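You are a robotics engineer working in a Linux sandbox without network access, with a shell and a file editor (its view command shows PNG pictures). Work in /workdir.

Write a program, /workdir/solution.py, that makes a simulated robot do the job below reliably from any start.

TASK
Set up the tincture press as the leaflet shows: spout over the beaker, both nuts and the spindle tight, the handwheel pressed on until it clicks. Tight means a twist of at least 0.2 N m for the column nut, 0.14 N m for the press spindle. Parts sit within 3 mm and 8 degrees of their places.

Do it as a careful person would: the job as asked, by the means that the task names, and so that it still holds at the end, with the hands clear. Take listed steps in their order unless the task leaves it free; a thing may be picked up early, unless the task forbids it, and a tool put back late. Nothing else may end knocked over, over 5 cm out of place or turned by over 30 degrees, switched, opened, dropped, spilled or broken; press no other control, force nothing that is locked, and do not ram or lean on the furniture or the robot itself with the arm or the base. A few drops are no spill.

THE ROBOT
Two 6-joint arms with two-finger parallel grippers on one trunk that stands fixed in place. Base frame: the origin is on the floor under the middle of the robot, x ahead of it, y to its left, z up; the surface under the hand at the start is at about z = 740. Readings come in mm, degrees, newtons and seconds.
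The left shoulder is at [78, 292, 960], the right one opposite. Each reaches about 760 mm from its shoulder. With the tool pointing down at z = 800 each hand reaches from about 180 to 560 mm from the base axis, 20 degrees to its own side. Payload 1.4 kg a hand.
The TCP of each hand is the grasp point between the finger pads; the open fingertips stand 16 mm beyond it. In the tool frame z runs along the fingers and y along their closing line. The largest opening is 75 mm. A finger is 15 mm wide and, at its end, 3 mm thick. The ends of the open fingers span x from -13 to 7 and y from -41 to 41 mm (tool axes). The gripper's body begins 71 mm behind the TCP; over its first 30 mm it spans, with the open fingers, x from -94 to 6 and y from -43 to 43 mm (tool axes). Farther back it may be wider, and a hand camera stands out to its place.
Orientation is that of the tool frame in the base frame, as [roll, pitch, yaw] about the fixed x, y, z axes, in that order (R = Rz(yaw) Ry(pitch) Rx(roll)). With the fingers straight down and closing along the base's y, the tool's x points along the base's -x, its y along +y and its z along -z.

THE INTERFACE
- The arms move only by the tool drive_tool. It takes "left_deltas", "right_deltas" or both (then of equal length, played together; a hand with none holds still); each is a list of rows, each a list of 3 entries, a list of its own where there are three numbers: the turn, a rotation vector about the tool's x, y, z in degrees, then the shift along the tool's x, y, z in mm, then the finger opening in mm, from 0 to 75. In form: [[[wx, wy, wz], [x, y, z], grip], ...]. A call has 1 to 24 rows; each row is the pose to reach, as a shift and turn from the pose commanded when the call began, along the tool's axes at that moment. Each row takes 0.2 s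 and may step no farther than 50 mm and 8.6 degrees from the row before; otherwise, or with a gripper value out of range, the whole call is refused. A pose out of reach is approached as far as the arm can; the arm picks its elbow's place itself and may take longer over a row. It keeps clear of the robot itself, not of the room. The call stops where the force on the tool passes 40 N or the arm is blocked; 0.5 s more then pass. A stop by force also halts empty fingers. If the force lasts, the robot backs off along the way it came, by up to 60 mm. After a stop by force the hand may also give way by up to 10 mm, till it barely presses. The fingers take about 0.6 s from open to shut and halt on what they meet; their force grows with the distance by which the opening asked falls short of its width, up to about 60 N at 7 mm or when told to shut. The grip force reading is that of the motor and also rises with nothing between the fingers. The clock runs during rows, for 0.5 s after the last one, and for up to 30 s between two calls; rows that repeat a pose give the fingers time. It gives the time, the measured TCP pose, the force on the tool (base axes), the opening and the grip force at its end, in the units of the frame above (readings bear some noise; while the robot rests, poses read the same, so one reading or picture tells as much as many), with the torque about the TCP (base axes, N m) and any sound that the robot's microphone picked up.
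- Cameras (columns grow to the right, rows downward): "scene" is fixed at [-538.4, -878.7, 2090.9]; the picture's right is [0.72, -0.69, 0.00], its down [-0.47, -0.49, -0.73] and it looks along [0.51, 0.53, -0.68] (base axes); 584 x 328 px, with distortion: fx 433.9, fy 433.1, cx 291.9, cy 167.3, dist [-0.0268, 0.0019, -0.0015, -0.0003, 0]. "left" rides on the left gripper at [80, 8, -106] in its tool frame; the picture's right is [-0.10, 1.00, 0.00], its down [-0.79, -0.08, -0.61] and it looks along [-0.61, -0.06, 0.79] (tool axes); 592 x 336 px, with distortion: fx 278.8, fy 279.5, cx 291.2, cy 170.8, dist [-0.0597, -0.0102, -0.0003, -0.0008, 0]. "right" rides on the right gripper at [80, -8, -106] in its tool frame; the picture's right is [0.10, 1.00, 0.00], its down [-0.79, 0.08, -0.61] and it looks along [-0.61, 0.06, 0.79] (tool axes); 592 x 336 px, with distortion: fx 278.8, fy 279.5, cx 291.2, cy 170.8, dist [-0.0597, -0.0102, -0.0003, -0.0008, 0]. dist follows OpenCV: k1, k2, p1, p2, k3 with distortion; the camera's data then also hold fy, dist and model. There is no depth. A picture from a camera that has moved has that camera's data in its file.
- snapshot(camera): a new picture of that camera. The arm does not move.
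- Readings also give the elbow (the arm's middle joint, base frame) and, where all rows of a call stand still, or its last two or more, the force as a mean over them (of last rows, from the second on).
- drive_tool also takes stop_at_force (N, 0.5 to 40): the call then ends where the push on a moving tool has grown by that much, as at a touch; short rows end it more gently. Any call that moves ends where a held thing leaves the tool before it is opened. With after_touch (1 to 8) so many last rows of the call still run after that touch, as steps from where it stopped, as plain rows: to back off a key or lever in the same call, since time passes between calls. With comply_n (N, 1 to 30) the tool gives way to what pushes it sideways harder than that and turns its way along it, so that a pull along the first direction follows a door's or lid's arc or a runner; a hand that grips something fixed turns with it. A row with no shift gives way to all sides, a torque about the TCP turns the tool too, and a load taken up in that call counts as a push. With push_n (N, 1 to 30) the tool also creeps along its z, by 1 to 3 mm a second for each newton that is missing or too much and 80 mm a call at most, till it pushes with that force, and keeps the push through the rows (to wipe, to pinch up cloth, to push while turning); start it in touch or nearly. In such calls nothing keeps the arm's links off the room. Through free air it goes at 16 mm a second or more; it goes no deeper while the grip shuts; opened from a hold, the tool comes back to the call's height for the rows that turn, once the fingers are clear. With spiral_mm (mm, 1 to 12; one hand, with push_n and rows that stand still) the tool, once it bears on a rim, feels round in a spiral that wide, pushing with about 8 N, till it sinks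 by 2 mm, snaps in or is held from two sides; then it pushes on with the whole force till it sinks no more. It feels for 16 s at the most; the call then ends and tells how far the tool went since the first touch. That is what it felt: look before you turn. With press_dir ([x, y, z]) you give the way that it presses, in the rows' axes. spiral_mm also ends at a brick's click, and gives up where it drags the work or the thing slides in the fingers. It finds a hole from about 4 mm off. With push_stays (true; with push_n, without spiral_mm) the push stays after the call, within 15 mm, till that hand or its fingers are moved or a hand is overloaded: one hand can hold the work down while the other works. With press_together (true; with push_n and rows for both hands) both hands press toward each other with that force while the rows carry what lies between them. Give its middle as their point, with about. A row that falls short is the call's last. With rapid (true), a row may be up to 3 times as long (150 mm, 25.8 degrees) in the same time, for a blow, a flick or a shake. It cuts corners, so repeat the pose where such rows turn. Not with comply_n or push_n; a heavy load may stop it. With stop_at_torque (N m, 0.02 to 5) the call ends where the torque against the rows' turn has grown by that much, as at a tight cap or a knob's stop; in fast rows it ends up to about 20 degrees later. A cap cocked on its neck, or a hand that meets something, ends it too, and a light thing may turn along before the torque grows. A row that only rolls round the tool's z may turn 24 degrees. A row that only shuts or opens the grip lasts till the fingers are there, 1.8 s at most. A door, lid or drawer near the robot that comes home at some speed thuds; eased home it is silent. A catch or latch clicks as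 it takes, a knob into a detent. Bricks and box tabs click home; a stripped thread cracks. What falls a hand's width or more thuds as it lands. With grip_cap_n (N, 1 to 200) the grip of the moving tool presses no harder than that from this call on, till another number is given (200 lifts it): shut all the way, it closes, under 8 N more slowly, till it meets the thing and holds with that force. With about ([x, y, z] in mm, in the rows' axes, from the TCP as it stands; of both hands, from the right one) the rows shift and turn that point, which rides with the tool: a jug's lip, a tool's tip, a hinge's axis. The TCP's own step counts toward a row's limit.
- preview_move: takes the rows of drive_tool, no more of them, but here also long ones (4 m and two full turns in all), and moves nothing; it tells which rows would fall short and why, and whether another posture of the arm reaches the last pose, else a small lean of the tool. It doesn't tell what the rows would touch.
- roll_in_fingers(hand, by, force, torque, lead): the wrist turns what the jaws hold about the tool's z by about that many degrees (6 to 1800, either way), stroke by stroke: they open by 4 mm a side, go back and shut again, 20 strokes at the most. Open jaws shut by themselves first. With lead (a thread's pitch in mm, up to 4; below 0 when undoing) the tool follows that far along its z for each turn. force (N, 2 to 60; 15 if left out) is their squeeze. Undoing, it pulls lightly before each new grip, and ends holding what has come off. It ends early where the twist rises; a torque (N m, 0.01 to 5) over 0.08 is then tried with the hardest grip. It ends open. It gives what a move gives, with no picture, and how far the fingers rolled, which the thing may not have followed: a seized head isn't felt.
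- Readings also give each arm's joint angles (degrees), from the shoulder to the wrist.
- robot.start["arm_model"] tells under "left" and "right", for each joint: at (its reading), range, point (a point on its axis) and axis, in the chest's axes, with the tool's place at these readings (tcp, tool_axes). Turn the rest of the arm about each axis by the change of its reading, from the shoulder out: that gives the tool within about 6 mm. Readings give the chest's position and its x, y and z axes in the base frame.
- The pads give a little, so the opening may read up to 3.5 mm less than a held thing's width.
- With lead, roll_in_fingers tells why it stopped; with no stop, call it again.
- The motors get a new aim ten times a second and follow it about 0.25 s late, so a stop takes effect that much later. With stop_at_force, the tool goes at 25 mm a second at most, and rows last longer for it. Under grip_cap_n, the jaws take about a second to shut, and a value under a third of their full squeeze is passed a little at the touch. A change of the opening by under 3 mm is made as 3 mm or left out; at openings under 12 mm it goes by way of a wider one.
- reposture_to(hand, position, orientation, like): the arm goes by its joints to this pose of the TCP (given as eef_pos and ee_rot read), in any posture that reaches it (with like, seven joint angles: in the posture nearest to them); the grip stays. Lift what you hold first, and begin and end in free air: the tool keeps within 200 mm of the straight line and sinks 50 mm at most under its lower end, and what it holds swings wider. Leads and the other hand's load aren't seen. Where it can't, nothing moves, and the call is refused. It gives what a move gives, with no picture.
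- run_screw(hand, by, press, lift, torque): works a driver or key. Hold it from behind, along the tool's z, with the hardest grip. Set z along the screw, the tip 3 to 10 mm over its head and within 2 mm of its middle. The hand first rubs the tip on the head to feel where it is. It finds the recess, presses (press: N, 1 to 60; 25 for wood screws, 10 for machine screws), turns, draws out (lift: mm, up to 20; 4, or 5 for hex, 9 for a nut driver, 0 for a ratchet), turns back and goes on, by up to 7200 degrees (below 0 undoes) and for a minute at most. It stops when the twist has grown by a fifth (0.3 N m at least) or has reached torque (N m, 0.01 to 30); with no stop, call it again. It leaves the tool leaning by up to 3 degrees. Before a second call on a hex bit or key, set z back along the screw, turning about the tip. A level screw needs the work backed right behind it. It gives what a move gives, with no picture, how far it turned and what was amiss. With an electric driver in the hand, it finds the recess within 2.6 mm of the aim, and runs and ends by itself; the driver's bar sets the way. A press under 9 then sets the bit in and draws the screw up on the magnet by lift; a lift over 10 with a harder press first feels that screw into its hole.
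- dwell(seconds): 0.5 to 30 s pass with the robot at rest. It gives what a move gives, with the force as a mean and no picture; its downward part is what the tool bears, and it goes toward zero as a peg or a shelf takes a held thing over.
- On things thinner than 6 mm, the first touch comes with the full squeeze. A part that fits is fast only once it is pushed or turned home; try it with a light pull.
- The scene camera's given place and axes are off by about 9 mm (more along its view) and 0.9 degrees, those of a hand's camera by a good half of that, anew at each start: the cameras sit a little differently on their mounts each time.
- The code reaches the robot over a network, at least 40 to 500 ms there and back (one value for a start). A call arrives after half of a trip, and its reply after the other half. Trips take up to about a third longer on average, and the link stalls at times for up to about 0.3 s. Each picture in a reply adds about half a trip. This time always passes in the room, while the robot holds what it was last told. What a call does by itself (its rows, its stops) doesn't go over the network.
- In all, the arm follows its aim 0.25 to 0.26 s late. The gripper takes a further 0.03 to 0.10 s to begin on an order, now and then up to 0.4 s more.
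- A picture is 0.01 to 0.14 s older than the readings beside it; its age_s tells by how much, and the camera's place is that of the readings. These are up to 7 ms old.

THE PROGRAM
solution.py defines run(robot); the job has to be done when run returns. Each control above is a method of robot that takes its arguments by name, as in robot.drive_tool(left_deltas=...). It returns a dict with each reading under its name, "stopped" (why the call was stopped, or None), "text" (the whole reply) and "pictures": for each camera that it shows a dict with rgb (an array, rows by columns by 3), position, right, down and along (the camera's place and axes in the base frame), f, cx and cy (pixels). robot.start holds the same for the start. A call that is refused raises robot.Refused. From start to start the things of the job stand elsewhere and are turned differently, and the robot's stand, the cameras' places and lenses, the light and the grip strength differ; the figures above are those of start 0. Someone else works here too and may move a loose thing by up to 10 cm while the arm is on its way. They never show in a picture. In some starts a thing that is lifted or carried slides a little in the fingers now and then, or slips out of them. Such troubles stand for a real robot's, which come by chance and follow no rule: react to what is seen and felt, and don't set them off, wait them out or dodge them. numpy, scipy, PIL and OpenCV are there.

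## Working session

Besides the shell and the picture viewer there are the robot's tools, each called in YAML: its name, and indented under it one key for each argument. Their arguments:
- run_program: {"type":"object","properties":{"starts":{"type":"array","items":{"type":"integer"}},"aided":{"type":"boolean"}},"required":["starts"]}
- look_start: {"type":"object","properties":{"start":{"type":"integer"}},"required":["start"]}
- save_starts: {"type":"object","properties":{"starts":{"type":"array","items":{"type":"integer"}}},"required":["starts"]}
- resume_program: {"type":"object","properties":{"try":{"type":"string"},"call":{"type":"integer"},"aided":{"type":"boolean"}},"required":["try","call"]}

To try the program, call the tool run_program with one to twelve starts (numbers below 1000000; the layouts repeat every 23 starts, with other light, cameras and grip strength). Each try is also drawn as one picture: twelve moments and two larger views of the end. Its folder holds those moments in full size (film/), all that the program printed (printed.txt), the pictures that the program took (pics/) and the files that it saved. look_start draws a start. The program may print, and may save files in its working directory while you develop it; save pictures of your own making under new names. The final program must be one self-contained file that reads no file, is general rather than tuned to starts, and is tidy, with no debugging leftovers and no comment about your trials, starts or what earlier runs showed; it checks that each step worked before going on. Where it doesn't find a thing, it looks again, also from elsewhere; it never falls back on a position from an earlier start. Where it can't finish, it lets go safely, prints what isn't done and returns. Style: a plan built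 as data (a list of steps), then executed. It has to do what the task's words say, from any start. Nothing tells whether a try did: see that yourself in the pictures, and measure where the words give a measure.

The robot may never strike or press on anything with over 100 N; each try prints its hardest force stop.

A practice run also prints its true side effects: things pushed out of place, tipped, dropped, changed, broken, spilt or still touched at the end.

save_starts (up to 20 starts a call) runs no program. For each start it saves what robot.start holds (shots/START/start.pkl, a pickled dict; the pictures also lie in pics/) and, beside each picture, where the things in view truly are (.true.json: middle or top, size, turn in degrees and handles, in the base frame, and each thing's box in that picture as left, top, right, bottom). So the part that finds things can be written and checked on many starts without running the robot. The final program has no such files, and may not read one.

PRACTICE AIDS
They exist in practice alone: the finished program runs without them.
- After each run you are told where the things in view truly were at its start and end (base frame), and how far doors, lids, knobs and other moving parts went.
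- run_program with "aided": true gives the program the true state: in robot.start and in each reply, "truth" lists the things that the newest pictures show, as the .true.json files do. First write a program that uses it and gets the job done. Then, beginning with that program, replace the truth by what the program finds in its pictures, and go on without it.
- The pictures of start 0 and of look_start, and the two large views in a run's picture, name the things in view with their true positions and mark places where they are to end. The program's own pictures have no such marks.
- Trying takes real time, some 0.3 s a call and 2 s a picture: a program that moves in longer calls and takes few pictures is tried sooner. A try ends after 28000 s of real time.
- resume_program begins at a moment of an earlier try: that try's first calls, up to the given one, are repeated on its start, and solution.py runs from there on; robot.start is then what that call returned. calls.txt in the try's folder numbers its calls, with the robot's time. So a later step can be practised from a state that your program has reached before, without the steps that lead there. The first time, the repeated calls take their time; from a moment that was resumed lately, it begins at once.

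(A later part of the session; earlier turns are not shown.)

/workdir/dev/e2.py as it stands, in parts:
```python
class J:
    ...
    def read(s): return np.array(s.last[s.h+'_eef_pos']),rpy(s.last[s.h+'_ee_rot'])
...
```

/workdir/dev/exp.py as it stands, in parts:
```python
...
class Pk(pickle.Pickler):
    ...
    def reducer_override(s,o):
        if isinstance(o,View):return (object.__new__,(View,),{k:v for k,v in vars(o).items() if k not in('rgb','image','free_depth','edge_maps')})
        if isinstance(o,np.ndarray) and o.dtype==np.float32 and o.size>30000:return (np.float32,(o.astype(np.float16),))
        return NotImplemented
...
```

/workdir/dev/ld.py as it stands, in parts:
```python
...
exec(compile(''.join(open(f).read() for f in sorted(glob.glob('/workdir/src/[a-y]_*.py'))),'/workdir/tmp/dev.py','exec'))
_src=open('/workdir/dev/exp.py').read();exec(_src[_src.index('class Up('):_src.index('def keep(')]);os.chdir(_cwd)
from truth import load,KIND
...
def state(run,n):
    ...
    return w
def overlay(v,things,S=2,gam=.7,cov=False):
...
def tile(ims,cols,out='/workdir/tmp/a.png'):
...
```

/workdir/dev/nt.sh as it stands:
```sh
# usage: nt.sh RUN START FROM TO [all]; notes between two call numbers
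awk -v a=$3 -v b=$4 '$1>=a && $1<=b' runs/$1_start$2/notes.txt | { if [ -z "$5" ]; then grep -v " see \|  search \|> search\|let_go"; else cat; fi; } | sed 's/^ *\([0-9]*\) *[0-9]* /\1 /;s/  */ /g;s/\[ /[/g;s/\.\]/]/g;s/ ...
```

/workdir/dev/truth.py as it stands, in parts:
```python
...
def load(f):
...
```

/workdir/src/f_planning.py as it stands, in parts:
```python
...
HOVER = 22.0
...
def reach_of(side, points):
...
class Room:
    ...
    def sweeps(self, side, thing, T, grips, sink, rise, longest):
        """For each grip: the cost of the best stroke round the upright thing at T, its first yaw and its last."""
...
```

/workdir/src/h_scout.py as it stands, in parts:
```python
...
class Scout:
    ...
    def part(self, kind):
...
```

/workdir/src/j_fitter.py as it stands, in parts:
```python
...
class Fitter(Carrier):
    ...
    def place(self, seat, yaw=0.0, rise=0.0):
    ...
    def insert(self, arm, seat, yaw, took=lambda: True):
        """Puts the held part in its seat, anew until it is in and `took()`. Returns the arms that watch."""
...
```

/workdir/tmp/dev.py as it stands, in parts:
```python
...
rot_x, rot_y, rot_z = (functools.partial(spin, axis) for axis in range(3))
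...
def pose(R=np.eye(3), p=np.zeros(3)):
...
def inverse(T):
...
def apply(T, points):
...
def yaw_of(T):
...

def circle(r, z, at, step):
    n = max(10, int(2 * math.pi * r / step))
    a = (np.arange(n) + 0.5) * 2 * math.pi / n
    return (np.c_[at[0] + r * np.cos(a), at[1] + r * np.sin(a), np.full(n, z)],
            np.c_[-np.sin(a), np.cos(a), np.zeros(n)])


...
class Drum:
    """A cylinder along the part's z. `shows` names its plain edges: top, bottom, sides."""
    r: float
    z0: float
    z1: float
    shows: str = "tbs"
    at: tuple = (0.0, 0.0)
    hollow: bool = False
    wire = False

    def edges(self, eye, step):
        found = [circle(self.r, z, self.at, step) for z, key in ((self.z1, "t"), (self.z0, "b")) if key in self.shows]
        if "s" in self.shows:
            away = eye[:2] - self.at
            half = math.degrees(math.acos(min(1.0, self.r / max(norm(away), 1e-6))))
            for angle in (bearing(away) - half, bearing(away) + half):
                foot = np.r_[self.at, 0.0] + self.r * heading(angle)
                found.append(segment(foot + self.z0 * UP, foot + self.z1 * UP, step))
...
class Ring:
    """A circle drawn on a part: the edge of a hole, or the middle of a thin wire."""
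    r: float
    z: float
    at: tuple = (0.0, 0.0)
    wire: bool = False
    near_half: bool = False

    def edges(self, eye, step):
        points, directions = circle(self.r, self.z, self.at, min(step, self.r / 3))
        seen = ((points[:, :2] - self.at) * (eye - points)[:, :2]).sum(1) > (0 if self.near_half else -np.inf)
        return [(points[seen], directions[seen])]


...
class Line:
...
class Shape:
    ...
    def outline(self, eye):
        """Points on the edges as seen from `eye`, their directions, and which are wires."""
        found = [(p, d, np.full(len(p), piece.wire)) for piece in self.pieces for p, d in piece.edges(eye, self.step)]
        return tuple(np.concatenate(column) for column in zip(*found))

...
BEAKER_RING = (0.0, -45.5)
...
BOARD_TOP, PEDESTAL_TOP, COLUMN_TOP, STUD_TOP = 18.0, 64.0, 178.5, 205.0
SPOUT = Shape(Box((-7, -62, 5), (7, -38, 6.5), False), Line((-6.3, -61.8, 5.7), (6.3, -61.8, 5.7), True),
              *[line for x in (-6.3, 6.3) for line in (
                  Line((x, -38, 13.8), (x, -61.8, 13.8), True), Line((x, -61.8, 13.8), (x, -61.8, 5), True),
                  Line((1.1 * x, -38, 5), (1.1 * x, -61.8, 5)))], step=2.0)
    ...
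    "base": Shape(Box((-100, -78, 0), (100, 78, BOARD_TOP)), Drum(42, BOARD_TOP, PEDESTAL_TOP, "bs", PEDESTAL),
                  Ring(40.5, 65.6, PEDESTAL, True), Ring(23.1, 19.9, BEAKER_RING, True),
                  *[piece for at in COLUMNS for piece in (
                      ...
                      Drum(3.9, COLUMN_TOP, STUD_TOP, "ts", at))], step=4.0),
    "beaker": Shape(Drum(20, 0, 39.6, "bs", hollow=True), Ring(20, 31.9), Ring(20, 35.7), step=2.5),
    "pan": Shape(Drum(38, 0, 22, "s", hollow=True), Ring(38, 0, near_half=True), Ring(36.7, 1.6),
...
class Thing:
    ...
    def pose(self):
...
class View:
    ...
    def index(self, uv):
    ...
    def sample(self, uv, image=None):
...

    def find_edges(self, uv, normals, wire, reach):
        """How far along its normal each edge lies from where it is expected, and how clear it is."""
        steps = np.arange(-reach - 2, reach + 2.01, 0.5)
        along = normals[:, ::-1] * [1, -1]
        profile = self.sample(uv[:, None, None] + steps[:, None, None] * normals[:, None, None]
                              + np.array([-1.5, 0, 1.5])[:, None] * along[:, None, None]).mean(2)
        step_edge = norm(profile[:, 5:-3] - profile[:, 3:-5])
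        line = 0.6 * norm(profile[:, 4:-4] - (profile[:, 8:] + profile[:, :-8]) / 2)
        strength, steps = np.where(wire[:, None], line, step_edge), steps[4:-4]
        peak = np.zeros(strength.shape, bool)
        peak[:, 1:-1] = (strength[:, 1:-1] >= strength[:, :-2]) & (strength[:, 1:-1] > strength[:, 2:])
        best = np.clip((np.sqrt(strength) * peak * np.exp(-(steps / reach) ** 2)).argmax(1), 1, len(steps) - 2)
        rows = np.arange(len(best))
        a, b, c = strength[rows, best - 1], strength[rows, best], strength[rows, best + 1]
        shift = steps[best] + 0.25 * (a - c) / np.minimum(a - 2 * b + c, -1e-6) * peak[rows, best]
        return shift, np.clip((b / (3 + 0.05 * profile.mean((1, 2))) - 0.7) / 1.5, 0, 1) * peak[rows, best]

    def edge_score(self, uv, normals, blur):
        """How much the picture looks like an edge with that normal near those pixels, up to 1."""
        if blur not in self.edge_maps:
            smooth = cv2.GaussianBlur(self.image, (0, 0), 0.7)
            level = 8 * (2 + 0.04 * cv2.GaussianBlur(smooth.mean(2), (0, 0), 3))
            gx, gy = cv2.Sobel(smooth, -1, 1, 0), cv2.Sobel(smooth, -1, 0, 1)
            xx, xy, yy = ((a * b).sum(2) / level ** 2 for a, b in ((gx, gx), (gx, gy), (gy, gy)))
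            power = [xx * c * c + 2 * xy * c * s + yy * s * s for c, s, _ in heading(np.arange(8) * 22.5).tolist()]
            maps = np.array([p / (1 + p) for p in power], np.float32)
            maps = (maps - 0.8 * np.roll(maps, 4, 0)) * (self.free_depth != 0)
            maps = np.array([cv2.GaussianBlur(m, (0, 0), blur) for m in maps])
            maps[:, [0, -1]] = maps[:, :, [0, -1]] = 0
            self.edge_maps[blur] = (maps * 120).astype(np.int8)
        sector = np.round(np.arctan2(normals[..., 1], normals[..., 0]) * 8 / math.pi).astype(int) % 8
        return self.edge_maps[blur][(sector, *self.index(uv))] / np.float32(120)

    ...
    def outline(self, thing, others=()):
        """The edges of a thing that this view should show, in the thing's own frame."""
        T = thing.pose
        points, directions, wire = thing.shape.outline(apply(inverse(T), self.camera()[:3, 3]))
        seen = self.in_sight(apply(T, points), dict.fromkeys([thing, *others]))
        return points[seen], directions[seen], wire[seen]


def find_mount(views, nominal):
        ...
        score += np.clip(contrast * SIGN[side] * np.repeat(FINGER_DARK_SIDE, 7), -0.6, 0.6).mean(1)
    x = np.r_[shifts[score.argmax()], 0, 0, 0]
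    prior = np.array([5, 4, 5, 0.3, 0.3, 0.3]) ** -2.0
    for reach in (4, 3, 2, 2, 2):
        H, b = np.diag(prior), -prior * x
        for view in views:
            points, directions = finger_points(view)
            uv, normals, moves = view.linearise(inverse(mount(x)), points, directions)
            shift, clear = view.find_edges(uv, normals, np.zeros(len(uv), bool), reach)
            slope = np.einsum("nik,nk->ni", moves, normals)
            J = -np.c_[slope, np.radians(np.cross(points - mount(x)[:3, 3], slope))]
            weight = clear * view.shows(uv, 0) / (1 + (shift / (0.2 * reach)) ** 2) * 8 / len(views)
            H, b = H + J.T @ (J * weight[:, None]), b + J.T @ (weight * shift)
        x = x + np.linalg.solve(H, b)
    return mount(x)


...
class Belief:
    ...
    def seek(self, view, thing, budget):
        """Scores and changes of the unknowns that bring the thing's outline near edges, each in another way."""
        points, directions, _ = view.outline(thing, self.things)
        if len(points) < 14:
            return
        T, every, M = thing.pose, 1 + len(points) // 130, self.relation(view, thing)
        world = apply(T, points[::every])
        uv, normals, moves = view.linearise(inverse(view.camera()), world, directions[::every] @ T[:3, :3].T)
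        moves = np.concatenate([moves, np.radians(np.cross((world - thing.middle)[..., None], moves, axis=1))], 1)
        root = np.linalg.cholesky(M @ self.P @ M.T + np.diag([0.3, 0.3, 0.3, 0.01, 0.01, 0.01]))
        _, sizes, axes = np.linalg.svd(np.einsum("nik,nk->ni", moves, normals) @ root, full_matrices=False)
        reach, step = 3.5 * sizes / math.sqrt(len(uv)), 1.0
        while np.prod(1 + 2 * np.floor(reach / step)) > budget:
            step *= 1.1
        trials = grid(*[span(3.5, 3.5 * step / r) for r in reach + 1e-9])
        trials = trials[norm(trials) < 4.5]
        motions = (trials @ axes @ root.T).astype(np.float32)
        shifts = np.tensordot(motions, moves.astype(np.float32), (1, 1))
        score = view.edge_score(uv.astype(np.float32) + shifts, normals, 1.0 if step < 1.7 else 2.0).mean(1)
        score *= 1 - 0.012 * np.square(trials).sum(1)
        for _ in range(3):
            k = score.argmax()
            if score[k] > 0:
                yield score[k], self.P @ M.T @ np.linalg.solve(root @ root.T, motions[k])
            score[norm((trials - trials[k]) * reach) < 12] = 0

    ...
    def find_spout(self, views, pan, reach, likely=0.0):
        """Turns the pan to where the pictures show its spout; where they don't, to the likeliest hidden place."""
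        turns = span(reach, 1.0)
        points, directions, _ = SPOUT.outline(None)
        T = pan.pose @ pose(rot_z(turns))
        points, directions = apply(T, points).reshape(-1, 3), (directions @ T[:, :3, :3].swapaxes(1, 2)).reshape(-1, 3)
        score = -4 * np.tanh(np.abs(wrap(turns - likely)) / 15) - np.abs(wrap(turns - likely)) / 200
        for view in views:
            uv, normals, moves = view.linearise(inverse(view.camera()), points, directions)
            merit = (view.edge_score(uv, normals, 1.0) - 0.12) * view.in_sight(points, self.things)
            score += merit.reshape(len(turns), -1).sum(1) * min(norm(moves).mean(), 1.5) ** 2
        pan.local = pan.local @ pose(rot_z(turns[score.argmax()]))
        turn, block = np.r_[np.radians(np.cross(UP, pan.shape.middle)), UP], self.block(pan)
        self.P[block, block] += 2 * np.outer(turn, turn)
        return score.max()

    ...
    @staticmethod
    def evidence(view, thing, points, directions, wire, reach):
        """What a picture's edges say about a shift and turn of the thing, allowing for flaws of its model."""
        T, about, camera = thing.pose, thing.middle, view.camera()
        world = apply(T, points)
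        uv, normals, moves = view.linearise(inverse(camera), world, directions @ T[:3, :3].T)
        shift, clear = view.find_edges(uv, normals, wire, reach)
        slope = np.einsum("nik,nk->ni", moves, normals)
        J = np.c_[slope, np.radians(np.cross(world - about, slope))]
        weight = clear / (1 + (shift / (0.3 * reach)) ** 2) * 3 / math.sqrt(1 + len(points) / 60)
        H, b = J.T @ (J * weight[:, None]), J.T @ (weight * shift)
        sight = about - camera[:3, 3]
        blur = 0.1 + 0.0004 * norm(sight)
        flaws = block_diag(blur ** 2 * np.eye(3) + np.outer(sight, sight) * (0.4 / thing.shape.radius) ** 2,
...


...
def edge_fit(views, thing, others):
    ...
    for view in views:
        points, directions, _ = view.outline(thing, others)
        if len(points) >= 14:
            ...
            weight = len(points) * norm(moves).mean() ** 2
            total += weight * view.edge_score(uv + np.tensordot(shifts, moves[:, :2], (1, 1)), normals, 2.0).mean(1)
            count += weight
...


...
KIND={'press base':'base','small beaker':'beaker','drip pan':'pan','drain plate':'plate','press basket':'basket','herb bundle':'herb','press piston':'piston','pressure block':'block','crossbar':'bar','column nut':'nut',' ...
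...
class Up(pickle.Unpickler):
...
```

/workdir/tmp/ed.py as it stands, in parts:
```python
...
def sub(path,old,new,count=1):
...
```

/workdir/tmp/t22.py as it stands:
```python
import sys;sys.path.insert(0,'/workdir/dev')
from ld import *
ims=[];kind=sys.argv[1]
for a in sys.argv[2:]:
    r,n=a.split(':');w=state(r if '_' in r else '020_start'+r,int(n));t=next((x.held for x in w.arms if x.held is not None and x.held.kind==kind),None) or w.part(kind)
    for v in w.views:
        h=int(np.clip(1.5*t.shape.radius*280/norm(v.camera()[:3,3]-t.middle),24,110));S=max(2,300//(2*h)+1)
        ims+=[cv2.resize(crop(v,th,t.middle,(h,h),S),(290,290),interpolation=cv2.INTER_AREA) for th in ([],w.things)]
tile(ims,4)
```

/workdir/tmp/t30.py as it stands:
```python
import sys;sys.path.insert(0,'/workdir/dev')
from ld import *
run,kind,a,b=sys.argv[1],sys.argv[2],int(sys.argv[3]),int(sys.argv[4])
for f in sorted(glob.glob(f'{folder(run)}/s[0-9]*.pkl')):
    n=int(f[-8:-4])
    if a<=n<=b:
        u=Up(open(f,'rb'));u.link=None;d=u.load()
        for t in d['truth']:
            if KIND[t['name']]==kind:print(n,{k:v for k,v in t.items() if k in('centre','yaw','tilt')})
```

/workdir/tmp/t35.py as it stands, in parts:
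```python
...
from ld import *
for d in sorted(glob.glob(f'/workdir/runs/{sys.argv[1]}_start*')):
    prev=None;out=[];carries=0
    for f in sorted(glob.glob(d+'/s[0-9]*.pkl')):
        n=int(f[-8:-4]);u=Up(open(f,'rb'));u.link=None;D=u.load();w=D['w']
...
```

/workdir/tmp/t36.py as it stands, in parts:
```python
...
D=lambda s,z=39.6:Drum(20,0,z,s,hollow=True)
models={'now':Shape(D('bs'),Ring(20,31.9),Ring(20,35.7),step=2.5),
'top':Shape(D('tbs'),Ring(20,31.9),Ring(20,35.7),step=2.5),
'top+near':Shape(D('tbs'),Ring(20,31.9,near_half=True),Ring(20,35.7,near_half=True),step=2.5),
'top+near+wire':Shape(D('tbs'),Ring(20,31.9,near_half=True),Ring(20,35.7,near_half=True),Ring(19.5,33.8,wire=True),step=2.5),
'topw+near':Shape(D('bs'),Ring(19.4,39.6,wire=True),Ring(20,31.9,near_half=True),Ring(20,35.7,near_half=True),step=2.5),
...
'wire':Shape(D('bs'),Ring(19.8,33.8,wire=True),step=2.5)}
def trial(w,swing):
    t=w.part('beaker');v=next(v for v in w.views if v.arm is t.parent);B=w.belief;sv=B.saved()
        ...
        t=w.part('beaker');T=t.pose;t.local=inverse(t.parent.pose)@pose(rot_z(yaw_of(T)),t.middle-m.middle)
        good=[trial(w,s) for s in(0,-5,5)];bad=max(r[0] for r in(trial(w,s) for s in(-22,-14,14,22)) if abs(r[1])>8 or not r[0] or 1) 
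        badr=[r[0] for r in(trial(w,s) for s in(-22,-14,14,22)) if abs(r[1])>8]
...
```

```bash
cd /workdir/tmp && cat > e14.py <<'E'
from ed import *
sub('b_','''def circle(r, z, at, step):''','''# How a line of a part shows in pictures: as a step in colour, a thin stroke, or a blue stripe.
EDGE, WIRE, STRIPE = range(3)


def circle(r, z, at, step):''')
sub('b_','    wire = False\n','    look = EDGE\n',0)
sub('b_','    wire: bool = False\n','    look: int = EDGE\n',0)
sub('b_','the edge of a hole, or the middle of a thin wire','the edge of a hole, or the middle of a wire or a stripe')
sub('b_','their directions, and which are wires','their directions, and their looks')
sub('b_','piece.wire','piece.look')
sub('b_','5.7), True)','5.7), WIRE)')
sub('b_','13.8), True), Line((x, -61.8, 13.8), (x, -61.8, 5), True)','13.8), WIRE), Line((x, -61.8, 13.8), (x, -61.8, 5), WIRE)')
sub('b_','PEDESTAL, True), Ring(23.1, 19.9, BEAKER_RING, True)','PEDESTAL, WIRE), Ring(23.1, 19.9, BEAKER_RING, WIRE)')
sub('b_','wire=True','look=WIRE',0)
sub('b_','Ring(20, 31.9), Ring(20, 35.7), step=2.5)','Ring(19.9, 33.8, look=STRIPE), step=2.5)')
sub('c_','''    def find_edges(self, uv, normals, wire, reach):''','''    @functools.cached_property
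    def stripes(self):
        """How much bluer each pixel is than its surroundings."""
        blue = np.log((self.image[..., 2] + 15) / (self.image[..., 0] + 15))
        return cv2.GaussianBlur(blue, (0, 0), 1.4) - cv2.GaussianBlur(blue, (0, 0), 5)

    def find_edges(self, uv, normals, looks, reach):''')
sub('c_','''        profile = self.sample(uv[:, None, None] + steps[:, None, None] * normals[:, None, None]
                              + np.array([-1.5, 0, 1.5])[:, None] * along[:, None, None]).mean(2)
''','''        across = (uv[:, None, None] + steps[:, None, None] * normals[:, None, None]
                  + np.array([-1.5, 0, 1.5])[:, None] * along[:, None, None])
        profile = self.sample(across).mean(2)
''')
sub('c_','''        strength, steps = np.where(wire[:, None], line, step_edge), steps[4:-4]
''','''        stripe = 300 * self.sample(across[:, 4:-4], self.stripes).mean(2).clip(0) if STRIPE in looks else 0
        strength, steps = np.choose(looks[:, None], (step_edge, line, stripe)), steps[4:-4]
''')
sub('c_','def edge_score(self, uv, normals, blur):','def edge_score(self, uv, normals, looks, blur):')
sub('c_','''            maps = (maps - 0.8 * np.roll(maps, 4, 0)) * (self.free_depth != 0)
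            maps = np.array([cv2.GaussianBlur(m, (0, 0), blur) for m in maps])
''','''            maps = [*(maps - 0.8 * np.roll(maps, 4, 0)), np.tanh(self.stripes / 0.08)]
            maps = np.array([cv2.GaussianBlur(m * (self.free_depth != 0), (0, 0), blur) for m in maps])
''')
sub('c_','[(sector, *self.index(uv))]','[(np.where(looks == STRIPE, 8, sector), *self.index(uv))]')
sub('c_','points, directions, wire = thing','points, directions, looks = thing')
sub('c_','wire[seen]','looks[seen]')
sub('c_','np.zeros(len(uv), bool)','np.full(len(uv), EDGE)')
sub('d_','directions, wire, reach):','directions, looks, reach):')
sub('d_','normals, wire, reach)','normals, looks, reach)')
sub('d_','points, directions, _ = view.outline(thing, self.things)','points, directions, looks = view.outline(thing, self.things)')
sub('d_','''        score = view.edge_score(uv.astype(np.float32) + shifts, normals, 1.0 if step < 1.7 else 2.0).mean(1)''','''        blur = 1.0 if step < 1.7 else 2.0
        score = view.edge_score(uv.astype(np.float32) + shifts, normals, looks[::every], blur).mean(1)''')
sub('d_','edge_score(uv, normals, 1.0)','edge_score(uv, normals, EDGE, 1.0)')
sub('g_','points, directions, _ = view.outline(thing, others)','points, directions, looks = view.outline(thing, others)')
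sub('g_','''            total += weight * view.edge_score(uv + np.tensordot(shifts, moves[:, :2], (1, 1)), normals, 2.0).mean(1)''','''            tried = uv + np.tensordot(shifts, moves[:, :2], (1, 1))
            total += weight * view.edge_score(tried, normals, looks[::every], 2.0).mean(1)''')
sub('dev/exp.py',"'free_depth','edge_maps')","'free_depth','edge_maps','stripes')")
E
python e14.py; cd ..; python - <<'E'
s=open('/workdir/tmp/t36.py').read()
i=s.index("models={");j=s.index("def trial")
s=s[:i]+'''St=lambda r=19.9,z=33.8,**k:Ring(r,z,look=STRIPE,**k)
models={'stripe':Shape(D('bs'),St(),step=2.5),'top+stripe':Shape(D('tbs'),St(),step=2.5),
'topw+stripe':Shape(D('bs'),St(),Ring(19.4,39.6,look=WIRE),step=2.5),'2stripe':Shape(D('bs'),St(),St(),step=2.5),'top+2stripe':Shape(D('tbs'),St(),St(),step=2.5)}
'''+s[j:]
s=s.replace(";bad=max(r[0] for r in(trial(w,s) for s in(-22,-14,14,22)) if abs(r[1])>8 or not r[0] or 1) ","")
open('/workdir/tmp/t36.py','w').write(s)
E
grep -n "wire\|edge_score\|find_edges" dev/*.py | cut -c1-120 | head; time python tmp/t36.py
```

```text
dev/fit.py:25:    P,D,w=v.outline(t,others);T=t.pose;uv,n,m=v.linearise(inverse(v.camera()),apply(T,P),D@T[:3,:3].T);d,c
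dev/fit.py:35:        P,D,w,lab=labelled(v,t,B.things);T=t.pose;X=apply(T,P);uv,nn,m=v.linearise(inverse(v.camera()),X,D
dev/ld.py:29:        T=t.pose;uv,n,m=v.linearise(inverse(v.camera()),apply(T,P),D@T[:3,:3].T);d,c=v.find_edges(uv,n,w,2)
dev/off.py:23:        T=t.pose;uv,n,m=v.linearise(inverse(v.camera()),apply(T,P),D@T[:3,:3].T);d,c=v.find_edges(uv,n,w,2
dev/pf.py:16:            X=apply(T,P);uv,nn,m=v.linearise(inverse(v.camera()),X,D@T[:3,:3].T);d,c=v.find_edges(uv,nn,w,3
dev/shapes0.py:6:    base=[('box',(-100,-78,0),(100,78,g.bh),(40,32,4),'b'),('cyl',g.pr,g.bh,g.ph,(0,g.py),'bs',40),('wi
dev/shapes0.py:12:     'press basket':[('tube',29,0,70,O,'sb',48),('wire',g.bas_r,70,O,48)],
dev/shapes0.py:15:     'drip pan':[('tube',38,0,22,(0,g.pan_y),'sb',60),('wire',g.pan_r,22,(0,g.pan_y),60),('line',(g.sp
dev/shapes0.py:19:     'small beaker':[('cyl',20,0,40,O,'tbs',40),('wire',20,g.beak_z,O,40)],
dev/vis0.py:64:        elif k in('ring','wire'):E.append((*circ(e[1],e[2],e[3],e[4]),k=='wire'))
40
stripe         support 0.65 min 0.36 tilt mean 0.4 rms 1.3 spread 0.31 pos 0.18 false/true mean 0.78 max 1.46
top+stripe     support 0.55 min 0.31 tilt mean 0.3 rms 2.2 spread 0.42 pos 0.24 false/true mean 0.86 max 1.66
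topw+stripe    support 0.55 min 0.31 tilt mean 0.4 rms 1.9 spread 0.34 pos 0.25 false/true mean 0.88 max 1.60
2stripe        support 0.72 min 0.48 tilt mean 0.5 rms 1.4 spread 0.29 pos 0.19 false/true mean 0.61 max 1.05
top+2stripe    support 0.63 min 0.34 tilt mean 0.4 rms 2.0 spread 0.21 pos 0.17 false/true mean 0.73 max 1.18
real	0m54.608s
user	0m51.434s
sys	0m0.806s
```

```bash
cd /workdir && echo ==10; sh dev/nt.sh 020 10 478 513 all | sed 's/base s[0-9.]* e\[[-0-9 ]*\] z[0-9]* t[0-9/]* y[-0-9]*//' | grep -v "search\|confirm" | cut -c1-150 | tail -12; echo ==20; sh dev/nt.sh 020 20 610 648 all | sed 's/base s\([0-9.]*\) e\[[-0-9 ]*\] z[0-9]* t[0-9/]* y[-0-9]*/B\1/' | cut -c1-150 | tail -14;  sh dev/nt.sh 020 20 648 1300 | grep -v "confirm\|recover\|set_down\|touch_down\|take" | cut -c1-135 | head -40
```

```text
==10
495 > ease_down False rel[2.7 0.6 8.1] tilt2.3 yaw22 basket s0.74 e[11 -2 -2] z109 t2/3 lag[0.2 1 1.6 0.8 0.7 -0.1]
498 see l r  plate s0.00 [443 41 809] basket s0.87 e[10 0 -2] z114 t2/2
501 see l r  plate s0.62 e[11 -1 -1] z70 t0/0 basket s0.87 e[11 -1 -2] z114 t0/1
504 see l r  plate s0.00 [443 41 809] basket s0.75 e[10 -1 -2] z105 t1/1
504 > touch_down rel[-1.5 -0.7 4.3] tilt1.4 yaw22 basket s0.75 e[10 -1 -2] z105 t1/1
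507 see l r  plate s0.00 [443 41 809] basket s0.81 e[10 -1 -1] z100 t2/0
507 > ease_down True rel[-3 -0.7 0.3] tilt1.8 yaw22 basket s0.81 e[10 -1 -1] z100 t2/0 lag[0.2 0.5 1.3 0.3 0.7 0.1]
507 > insert reach460 pitch27
508 let_go L base [441 43 805]p178 .
512 see r l  plate s0.00 [443 41 809] basket s0.88 e[10 -1 0] z100 t2/0
512 SETBACK the basket sits askew ['stack']
512 recover
==20
620 see r l B0.73 bar s0.77 e[3 3 1] z221 t1/1
623 see r l B0.75 bar s0.85 e[3 6 1] z213 t0/1
623 > touch_down rel[-0.4 -1.2 24.7] tilt0.5 yaw180 bar s0.85 e[3 6 1] z213 t0/1
626 see r l B0.66 bar s0.89 e[3 5 1] z205 t0/1
629 see r l B0.69 bar s0.89 e[3 6 1] z205 t1/2
633 see r l B0.75 bar s0.88 e[2 6 1] z205 t2/2
637 see r l B0.65 bar s0.79 e[2 1 1] z192 t3/2
641 see r l B0.72 bar s0.77 e[3 1 1] z189 t1/1
641 > ease_down True rel[0.7 3.6 -0.1] tilt0.7 yaw180 bar s0.77 e[3 1 1] z189 t1/1 lag[0 1.6 1.3 1 -2.6 -0.3]
641 > insert reach401 pitch40
642 let_go R base [320 6 919]p179 .
646 see l r B0.73 bar s0.83 e[2 3 0] z189 t1/1
646 SETBACK the bar sits askew ['stack']
646 recover
653 grasp L bar [-6 -0 20]p30
661 > grasp True local[3.8 0.1 19.2] open29.8 pitch29 bar s0.75 e[3 7 1] z233 t2/1
661 insert L bar 180
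681 > ease_down False rel[-0.9 0.1 27.2] tilt0.7 yaw-180 bar s0.77 e[3 4 1] z216 t1/1 lag[0.1 1.6 1.1 0.9 -0.6 0.1]
694 > ease_down False rel[0.8 0 25.9] tilt0.4 yaw180 bar s0.74 e[4 3 0] z216 t0/1 lag[0 1.5 1.1 0.5 -0.5 0.1]
715 > ease_down False rel[-1.3 0.5 25.9] tilt0.6 yaw-180 bar s0.77 e[4 4 0] z216 t1/1 lag[0.1 1.5 1.1 0.9 -0.4 0.1]
730 > ease_down False rel[0.2 0.3 26.2] tilt0.8 yaw180 bar s0.79 e[3 4 0] z216 t1/1 lag[0.1 1.6 1 0.7 -0.2 -0 ]
745 > ease_down False rel[-0.5 -1.2 26.2] tilt0.3 yaw-180 bar s0.79 e[3 3 0] z216 t0/1 lag[0.1 1.5 1.2 0.5 -0.7 0.1]
767 > ease_down True rel[-0.7 0.5 0.5] tilt0.4 yaw-180 bar s0.77 e[3 4 1] z189 t0/0 lag[-0 0.5 1.3 0.5 -0.9 -0.2]
767 > insert reach391 pitch31
772 > stack rel[0.6 0.5 -1.1] tilt0.0 yaw180 bar s0.63 e[4 6 0] z189 t0/1
772 DONE 10 bar
772 STEP 11 tighten the first column nut
772 start_thread nut
775 grasp L nut [-6 3 19]p45
783 > grasp True local[5.3 -0 18.9] open26.4 pitch44 nut s0.74 e[-1 9 -1] z46 t1/0
783 insert L nut 210.0 .
802 > ease_down True rel[-2 -0.2 9.6] tilt0.4 yaw-150 nut s0.83 e[3 2 2] z211 t0/0 lag[0.3 0.7 0.9 1.3 -1.4 -0.1]
820 > ease_down True rel[-2.2 0 8.7] tilt0.6 yaw-150 nut s0.90 e[4 2 1] z211 t1/1 lag[0.1 0.8 0.5 1.8 -1.4 0 ]
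844 > ease_down True rel[-3 -0.2 9.6] tilt0.5 yaw-150 nut s0.69 e[2 2 2] z211 t1/1 lag[0.1 0.6 0.9 1.6 -2 0.1]
865 > ease_down True rel[-1.2 0.5 9 ] tilt0.5 yaw-150 nut s0.90 e[2 1 1] z211 t0/2 lag[-0 0.9 0.5 1.8 -1.8 -0 ]
886 > ease_down True rel[-1.5 -0.4 9.8] tilt0.2 yaw-150 nut s0.90 e[3 1 2] z211 t0/2 lag[-0 0.8 0.7 1.4 -2 0.1]
916 > ease_down True rel[-2.1 0.4 10.1] tilt1.1 yaw-150 nut s0.59 e[2 2 3] z211 t1/1 lag[0 0.8 0.9 1.4 -1.6 0.1]
922 SETBACK the nut would not go in ['screw_on', 'start_thread', 'insert']
928 start_thread nut
928 insert L nut 210.0 .
947 > ease_down True rel[-2.1 -0.5 9.9] tilt0.3 yaw-150 nut s0.97 e[2 2 2] z211 t0/2 lag[0.2 0.7 0.9 1.2 -1.9 0.2]
971 > ease_down True rel[-1.5 0.4 9.8] tilt0.7 yaw-150 nut s0.82 e[3 1 2] z211 t1/2 lag[0 1 0.5 1.8 -1.8 0.1]
992 > ease_down True rel[-2.6 0.7 9.6] tilt1.1 yaw-150 nut s0.97 e[3 0 2] z211 t1/2 lag[0.1 1.1 0.3 2.2 -2 -0.1]
1010 > ease_down True rel[-1.5 -0.3 10.5] tilt0.4 yaw-150 nut s0.73 e[3 1 3] z211 t0/1 lag[0 1 0.7 1.2 -2 -0 ]
1034 > ease_down True rel[-2.3 -0.9 9.9] tilt0.4 yaw-150 nut s0.68 e[3 1 2] z211 t0/2 lag[0.2 1 0.6 1.4 -1.8 0.2]
1055 > ease_down True rel[-1.4 1.8 9.2] tilt0.8 yaw-150 nut s1.00 e[3 0 2] z211 t1/2 lag[0 0.8 0.6 1.8 -1.7 -0.1]
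1061 SETBACK the nut would not go in ['screw_on', 'start_thread', 'insert']
1067 start_thread nut
1067 insert L nut 210.0 .
1086 > ease_down True rel[-1.7 -0.8 9.5] tilt0.4 yaw-150 nut s0.97 e[3 2 2] z211 t0/3 lag[0 1 0.6 1.4 -1.8 0.1]
1104 > ease_down True rel[-1.3 -0.2 9.7] tilt0.5 yaw-150 nut s0.60 e[2 1 2] z211 t0/3 lag[0.1 1 0.5 1.5 -1.7 0.1]
1122 > ease_down True rel[-2 0 9.7] tilt0.8 yaw-150 nut s0.93 e[3 1 2] z211 t1/3 lag[0.1 0.9 0.5 1.7 -1.8 0.1]
1140 > ease_down True rel[-0.4 0.6 9.4] tilt0.4 yaw-150 nut s0.83 e[3 1 2] z211 t0/3 lag[0 0.9 0.6 1.4 -1.6 0 ]
1158 > ease_down True rel[-0.3 -0.4 9.2] tilt0.2 yaw-150 nut s0.93 e[2 2 2] z211 t0/3 lag[-0 1 0.6 1.2 -1.7 0.2]
```

```bash
cd /workdir && sh dev/nt.sh 020 20 783 822 all | sed 's/base s\([0-9.]*\) e\(\[[-0-9 ]*\]\) z[0-9]* t[0-9/]* y\([-0-9]*\)/B\1 \2 \3/' | cut -c1-150; python tmp/t30.py 020_start20 nut 799 822 | grep -v "747.0\]"; python - <<'E'
import sys;sys.path.insert(0,'/workdir/dev')
from ld import *
w=state('020_start20',783);seat=w.seats['nut'];th=seat.thing;a=th.parent
print(w.room.sweeps(a.side,th,w.place(seat,0,seat.halt),inverse(th.local)[None],0,seat.entry+HOVER-seat.halt,135), reach_of('left',w.place(seat)[:3,3]),reach_of('right',w.place(seat)[:3,3]))
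E
python tmp/t22.py nut 20:802 20:820;  sh dev/nt.sh 020 20 1160 1500 | grep -v "confirm\|recover\|set_down\|touch_down\|take" | cut -c1-135 | tail -12
```

```text
783 see l nut s0.74 e[-1 9 -1] z46 t1/0
783 > grasp True local[5.3 -0 18.9] open26.4 pitch44 nut s0.74 e[-1 9 -1] z46 t1/0
783 insert L nut 210.0 .
787 see l r B0.80 [3 4 0] 1 nut s0.81 e[2 4 3] z233 t2/1
790 see l r B0.73 [3 4 0] 1 nut s0.94 e[3 3 2] z216 t1/2
793 see l r B0.75 [3 4 0] 1 nut s0.97 e[3 3 3] z215 t1/2
796 see l r B0.79 [3 4 0] 1 nut s0.97 e[2 3 3] z216 t1/2
799 see l r B0.81 [3 4 0] 1 nut s0.71 e[2 2 2] z211 t0/1
799 > touch_down rel[-1.5 -0.1 9.5] tilt0.0 yaw-150 nut s0.71 e[2 2 2] z211 t0/1
802 see l r B0.78 [3 4 0] 1 nut s0.83 e[3 2 2] z211 t0/0
802 > ease_down True rel[-2 -0.2 9.6] tilt0.4 yaw-150 nut s0.83 e[3 2 2] z211 t0/0 lag[0.3 0.7 0.9 1.3 -1.4 -0.1]
811 see l r B0.91 [3 4 0] 1 nut s0.88 e[3 2 2] z216 t2/1
814 see l r B0.75 [3 4 0] 1 nut s0.81 e[3 2 2] z216 t1/2
817 see l r B0.79 [3 4 0] 1 nut s0.97 e[4 3 1] z211 t0/1
817 > touch_down rel[-2.3 0.2 8.5] tilt0.4 yaw-150 nut s0.97 e[4 3 1] z211 t0/1
820 see l r B0.85 [2 4 0] 1 nut s0.90 e[4 2 1] z211 t1/1
820 > ease_down True rel[-2.2 0 8.7] tilt0.6 yaw-150 nut s0.90 e[4 2 1] z211 t1/1 lag[0.1 0.8 0.5 1.8 -1.4 0 ]
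799 {'centre': [250.0, 18.0, 951.0], 'yaw': -91.0, 'tilt': 1}
802 {'centre': [250.0, 18.0, 951.0], 'yaw': -91.0, 'tilt': 0}
811 {'centre': [249.0, 21.0, 956.0], 'yaw': -90.0, 'tilt': 1}
814 {'centre': [248.0, 18.0, 956.0], 'yaw': -91.0, 'tilt': 2}
817 {'centre': [249.0, 17.0, 951.0], 'yaw': -90.0, 'tilt': 1}
820 {'centre': [249.0, 18.0, 951.0], 'yaw': -90.0, 'tilt': 1}
(array([2.05]), array([210.]), array([75.])) 338.30967452878133 372.7000131762635
1318 SETBACK the nut would not go in ['screw_on', 'start_thread', 'insert']
1324 start_thread nut
1324 insert L nut 210.0 .
1343 > ease_down True rel[-1.7 -0.1 10 ] tilt0.5 yaw-150 nut s0.96 e[3 1 2] z211 t0/3 lag[0.1 0.9 0.6 1.4 -2.1 -0 ]
1367 > ease_down True rel[-2.4 0 9.6] tilt0.1 yaw-150 nut s0.66 e[2 1 2] z211 t0/2 lag[0.1 0.6 0.8 1.4 -2.1 0.1]
1388 > ease_down True rel[-2.3 0.3 9.6] tilt0.5 yaw-150 nut s0.88 e[3 0 2] z211 t1/1 lag[0.2 0.9 0.5 1.8 -1.8 0 ]
1409 > ease_down True rel[-1.5 0.2 9.9] tilt0.5 yaw-150 nut s0.73 e[3 1 2] z211 t0/2 lag[0 0.6 0.9 1.1 -2 -0.1]
1427 > ease_down True rel[-1.8 -0.1 9.7] tilt0.4 yaw-150 nut s0.78 e[3 1 2] z211 t0/2 lag[0.1 0.6 0.8 1.3 -2 -0.1]
1445 > ease_down True rel[-2.2 0.8 9.5] tilt0.1 yaw-150 nut s0.89 e[2 1 2] z211 t0/2 lag[0 0.5 0.7 1.7 -2.1 0.1]
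1451 SETBACK the nut would not go in ['screw_on', 'start_thread', 'insert']
1457 FAILED 11 nut
1458 END cpu 218
```

View /workdir/tmp/a.png

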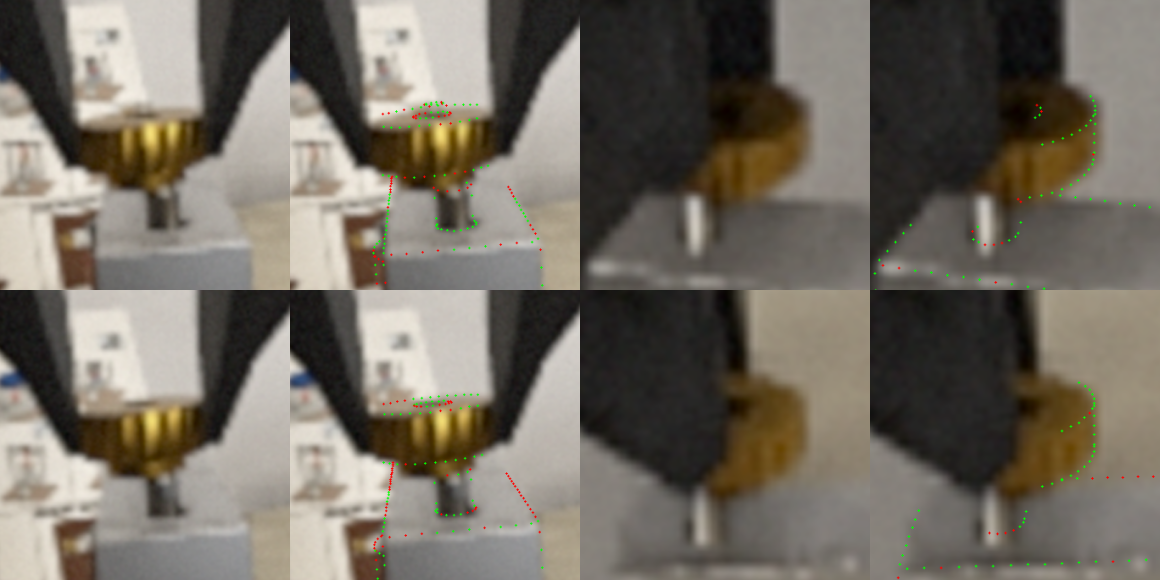

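```bash
cd /workdir && python - <<'E'
import sys;sys.path.insert(0,'/workdir/dev')
from ld import *
for n in (787,790,793,796,799,802,814,817,820,844,865,886):
    w=state('020_start20',n);seat=w.seats['nut'];th=seat.thing;T={KIND[x['name']]:x for x in w.truth if x['centre'][2]>800}
    B=pose(rot_z(T['base']['yaw']),T['base']['centre']);Ba=pose(rot_z(T['bar']['yaw']),T['bar']['centre'])
    a=th.parent
    print(n,'true in base',apply(inverse(B),np.array(T['nut']['centre']))-[72,22,101],'in bar',apply(inverse(Ba),np.array(T['nut']['centre']))[:2],'believed',(inverse(w.place(seat))@th.pose)[:3,3],'local',th.local[:3,3],'lag',(a.aim+a.sag-a.joints).round(1))
print(T['base'],T['bar'],yaw_of(w.base.pose),w.part('bar').local[:3,3])
E
```

```text
787 true in base [-0.43  5.54 29.  ] in bar [-70.23  -4.04] believed [ 1.03  6.2  32.15] local [ 4.72 -0.29 20.03] lag [ 0.  -1.2  1.1  0.7  0.9  0.1]
790 true in base [-0.63  0.44 12.  ] in bar [-70.03   1.06] believed [-0.49  1.55 14.64] local [ 4.58 -0.36 20.18] lag [ 0.  -0.1  0.1 -0.   0.  -0.2]
793 true in base [-0.63  0.44 11.  ] in bar [-70.03   1.06] believed [-0.76  1.49 14.23] local [ 4.54 -0.41 20.18] lag [ 0.1 -0.1  0.   0.2  0.1  0.2]
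796 true in base [-1.31 -1.69 12.  ] in bar [-69.35   3.19] believed [-0.41 -0.22 15.22] local [ 4.51 -0.46 20.25] lag [ 0.1  0.1 -0.   0.1  0.1  0. ]
799 true in base [-2.29 -1.85  7.  ] in bar [-68.37   3.35] believed [-1.54 -0.06  9.49] local [ 4.41 -0.46 20.12] lag [ 0.1  2.  -0.   0.2 -0.4 -0. ]
802 true in base [-2.29 -1.85  7.  ] in bar [-68.37   3.35] believed [-2.02 -0.2   9.6 ] local [ 4.06 -0.48 20.1 ] lag [ 0.3  0.7  0.9  1.3 -1.4 -0.1]
814 true in base [-0.32 -1.53 12.  ] in bar [-70.34   3.03] believed [-0.23  0.19 14.11] local [ 4.53 -0.67 20.53] lag [ 0.2 -0.  -0.   0.1  0.1 -0. ]
817 true in base [-1.46 -0.7   7.  ] in bar [-69.2   2.2] believed [-2.26  0.21  8.5 ] local [ 4.47 -0.68 20.45] lag [ 0.1  1.6  0.3  0.1 -0.4  0. ]
820 true in base [-1.31 -1.69  7.  ] in bar [-69.35   3.19] believed [-2.22  0.05  8.67] local [ 4.21 -0.65 20.55] lag [ 0.1  0.8  0.5  1.8 -1.4  0. ]
844 true in base [-3.28 -2.    7.  ] in bar [-67.38   3.5 ] believed [-2.99 -0.24  9.62] local [ 4.3  -0.89 20.52] lag [ 0.1  0.6  0.9  1.6 -2.   0.1]
865 true in base [-1.15 -2.68  7.  ] in bar [-69.51   4.18] believed [-1.23  0.52  8.96] local [ 4.46 -1.43 20.72] lag [-0.   0.9  0.5  1.8 -1.8 -0. ]
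886 true in base [-0.99 -3.67  7.  ] in bar [-69.67   5.17] believed [-1.45 -0.4   9.85] local [ 4.75 -1.78 20.33] lag [-0.   0.8  0.7  1.4 -2.   0.1]
{'name': 'press base', 'centre': [322.0, 27.0, 843.0], 'size': [200.0, 156.0, 205.0], 'yaw': 171.0, 'tilt': 1, 'foot_top_z': [738.0, 948.0]} {'name': 'crossbar', 'centre': [317.0, 4.0, 929.0], 'size': [176.0, 30.0, 22.0], 'yaw': -9.0, 'tilt': 1, 'foot_top_z': [916.0, 941.0]} 171.86081357965816 [  0.75  21.92 179.14]
```

```bash
cd /workdir && cat > tmp/t37.py <<'E'
import sys;sys.path.insert(0,'/workdir/dev')
from ld import *
for d in sorted(glob.glob(f'/workdir/runs/{sys.argv[1]}_start*')):
    prev=None;out=[]
    for f in sorted(glob.glob(d+'/s[0-9]*.pkl')):
        n=int(f[-8:-4]);u=Up(open(f,'rb'));u.link=None;D=u.load()
        b=[x for x in D['truth'] if x['name']=='press base']
        if b:
            c=(b[0]['tilt'],b[0]['foot_top_z'][0])
            if c!=prev:out.append(f"{n}:t{c[0]} z{c[1]:.0f} {b[0]['centre'][:2]} y{b[0]['yaw']:.0f}".replace('.0',''))
            prev=c
    print(d[-7:],len(out),'; '.join(out[:9]))
E
python tmp/t37.py 020; sh dev/nt.sh 020 20 430 490 | cut -c1-150
```

```text
_start0 1 21:t0 z740 [457, 246] y73
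_start1 1 20:t0 z740 [514, 48] y-100
start10 3 21:t0 z740 [508, -84] y-138; 713:t1 z737 [321, -41] y-118; 718:t0 z740 [324, -41] y-118
start11 1 21:t0 z740 [408, -182] y89
start18 1 21:t0 z740 [470, -56] y-90
_start2 1 21:t0 z740 [510, 94] y-28
start20 6 20:t0 z740 [506, 140] y-90; 478:t1 z738 [322, 27] y171; 637:t0 z740 [324, 29] y171; 641:t1 z738 [322, 27] y171; 767:t0 z739 [323, 28] y171; 772:t1 z738 [322, 27] y171
_start3 2 20:t0 z740 [547, 18] y20; 549:t1 z737 [285, -13] y-10
_start4 1 20:t0 z740 [504, -65] y-73
_start5 1 21:t0 z740 [577, 186] y93
_start7 1 20:t0 z740 [431, -457] y43
_start9 1 20:t0 z740 [535, -46] y4
430 > plan_haul haul c5.4 R pt[72 22 110] pitch60 to[342 96] way[]
433 drag R base [72 22 110] [527 63 829]p60 [308.4 28.9 850.3]
455 examine [362.3 93.3 842.7] 380 base
458 > drag base s0.81 e[3 1 1] z102 t0/0 y-0 at[362 96 843] yaw-150
458 > plan_haul haul c5.1 L pt[-72 22 110] pitch20 to[308 28] way[]
462 drag L base [-72 22 110] [431 114 892]p20 [383.2 21.4 849.8]
478 examine [324.2 39.9 842.7] 380 base
481 > drag base s0.77 e[-2 0 0] z103 t0/1 y0 at[320 27 843] yaw171
481 > plan_haul -
481 DONE 9 place_base
481 STEP 10 lay the crossbar on the columns
481 take bar .
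481 free_up bar
481 draw_near bar
481 > plan_haul haul c5.7 R pt[-72 0 17.8] pitch30 to[591 -112] way[]
485 > confirm True bar s0.84 e[2 12 0] z11 t0/0
485 drag R bar [-72 0 17.8] [656 -163 774]p30 [520.7 -97.2 757.9]
```

```bash
cd /workdir && python - <<'E'
import sys;sys.path.insert(0,'/workdir/dev')
from ld import *
a=[np.array(Image.open(sorted(glob.glob(f'/workdir/runs/020_start{s}/film/*.png'))[-1]).convert('RGB'))[110:330,200:480] for s in(20,3)]
a=[cv2.resize(x,(592,465),interpolation=cv2.INTER_CUBIC)[60:396] for x in a]
w=state('020_start20',481);b=[overlay(w.views[0],[],1)];w=state('020_start20',787);b+=[overlay(w.views[1],[],1)]
tile(a+b,2)
E
```

```text
(no output)
```

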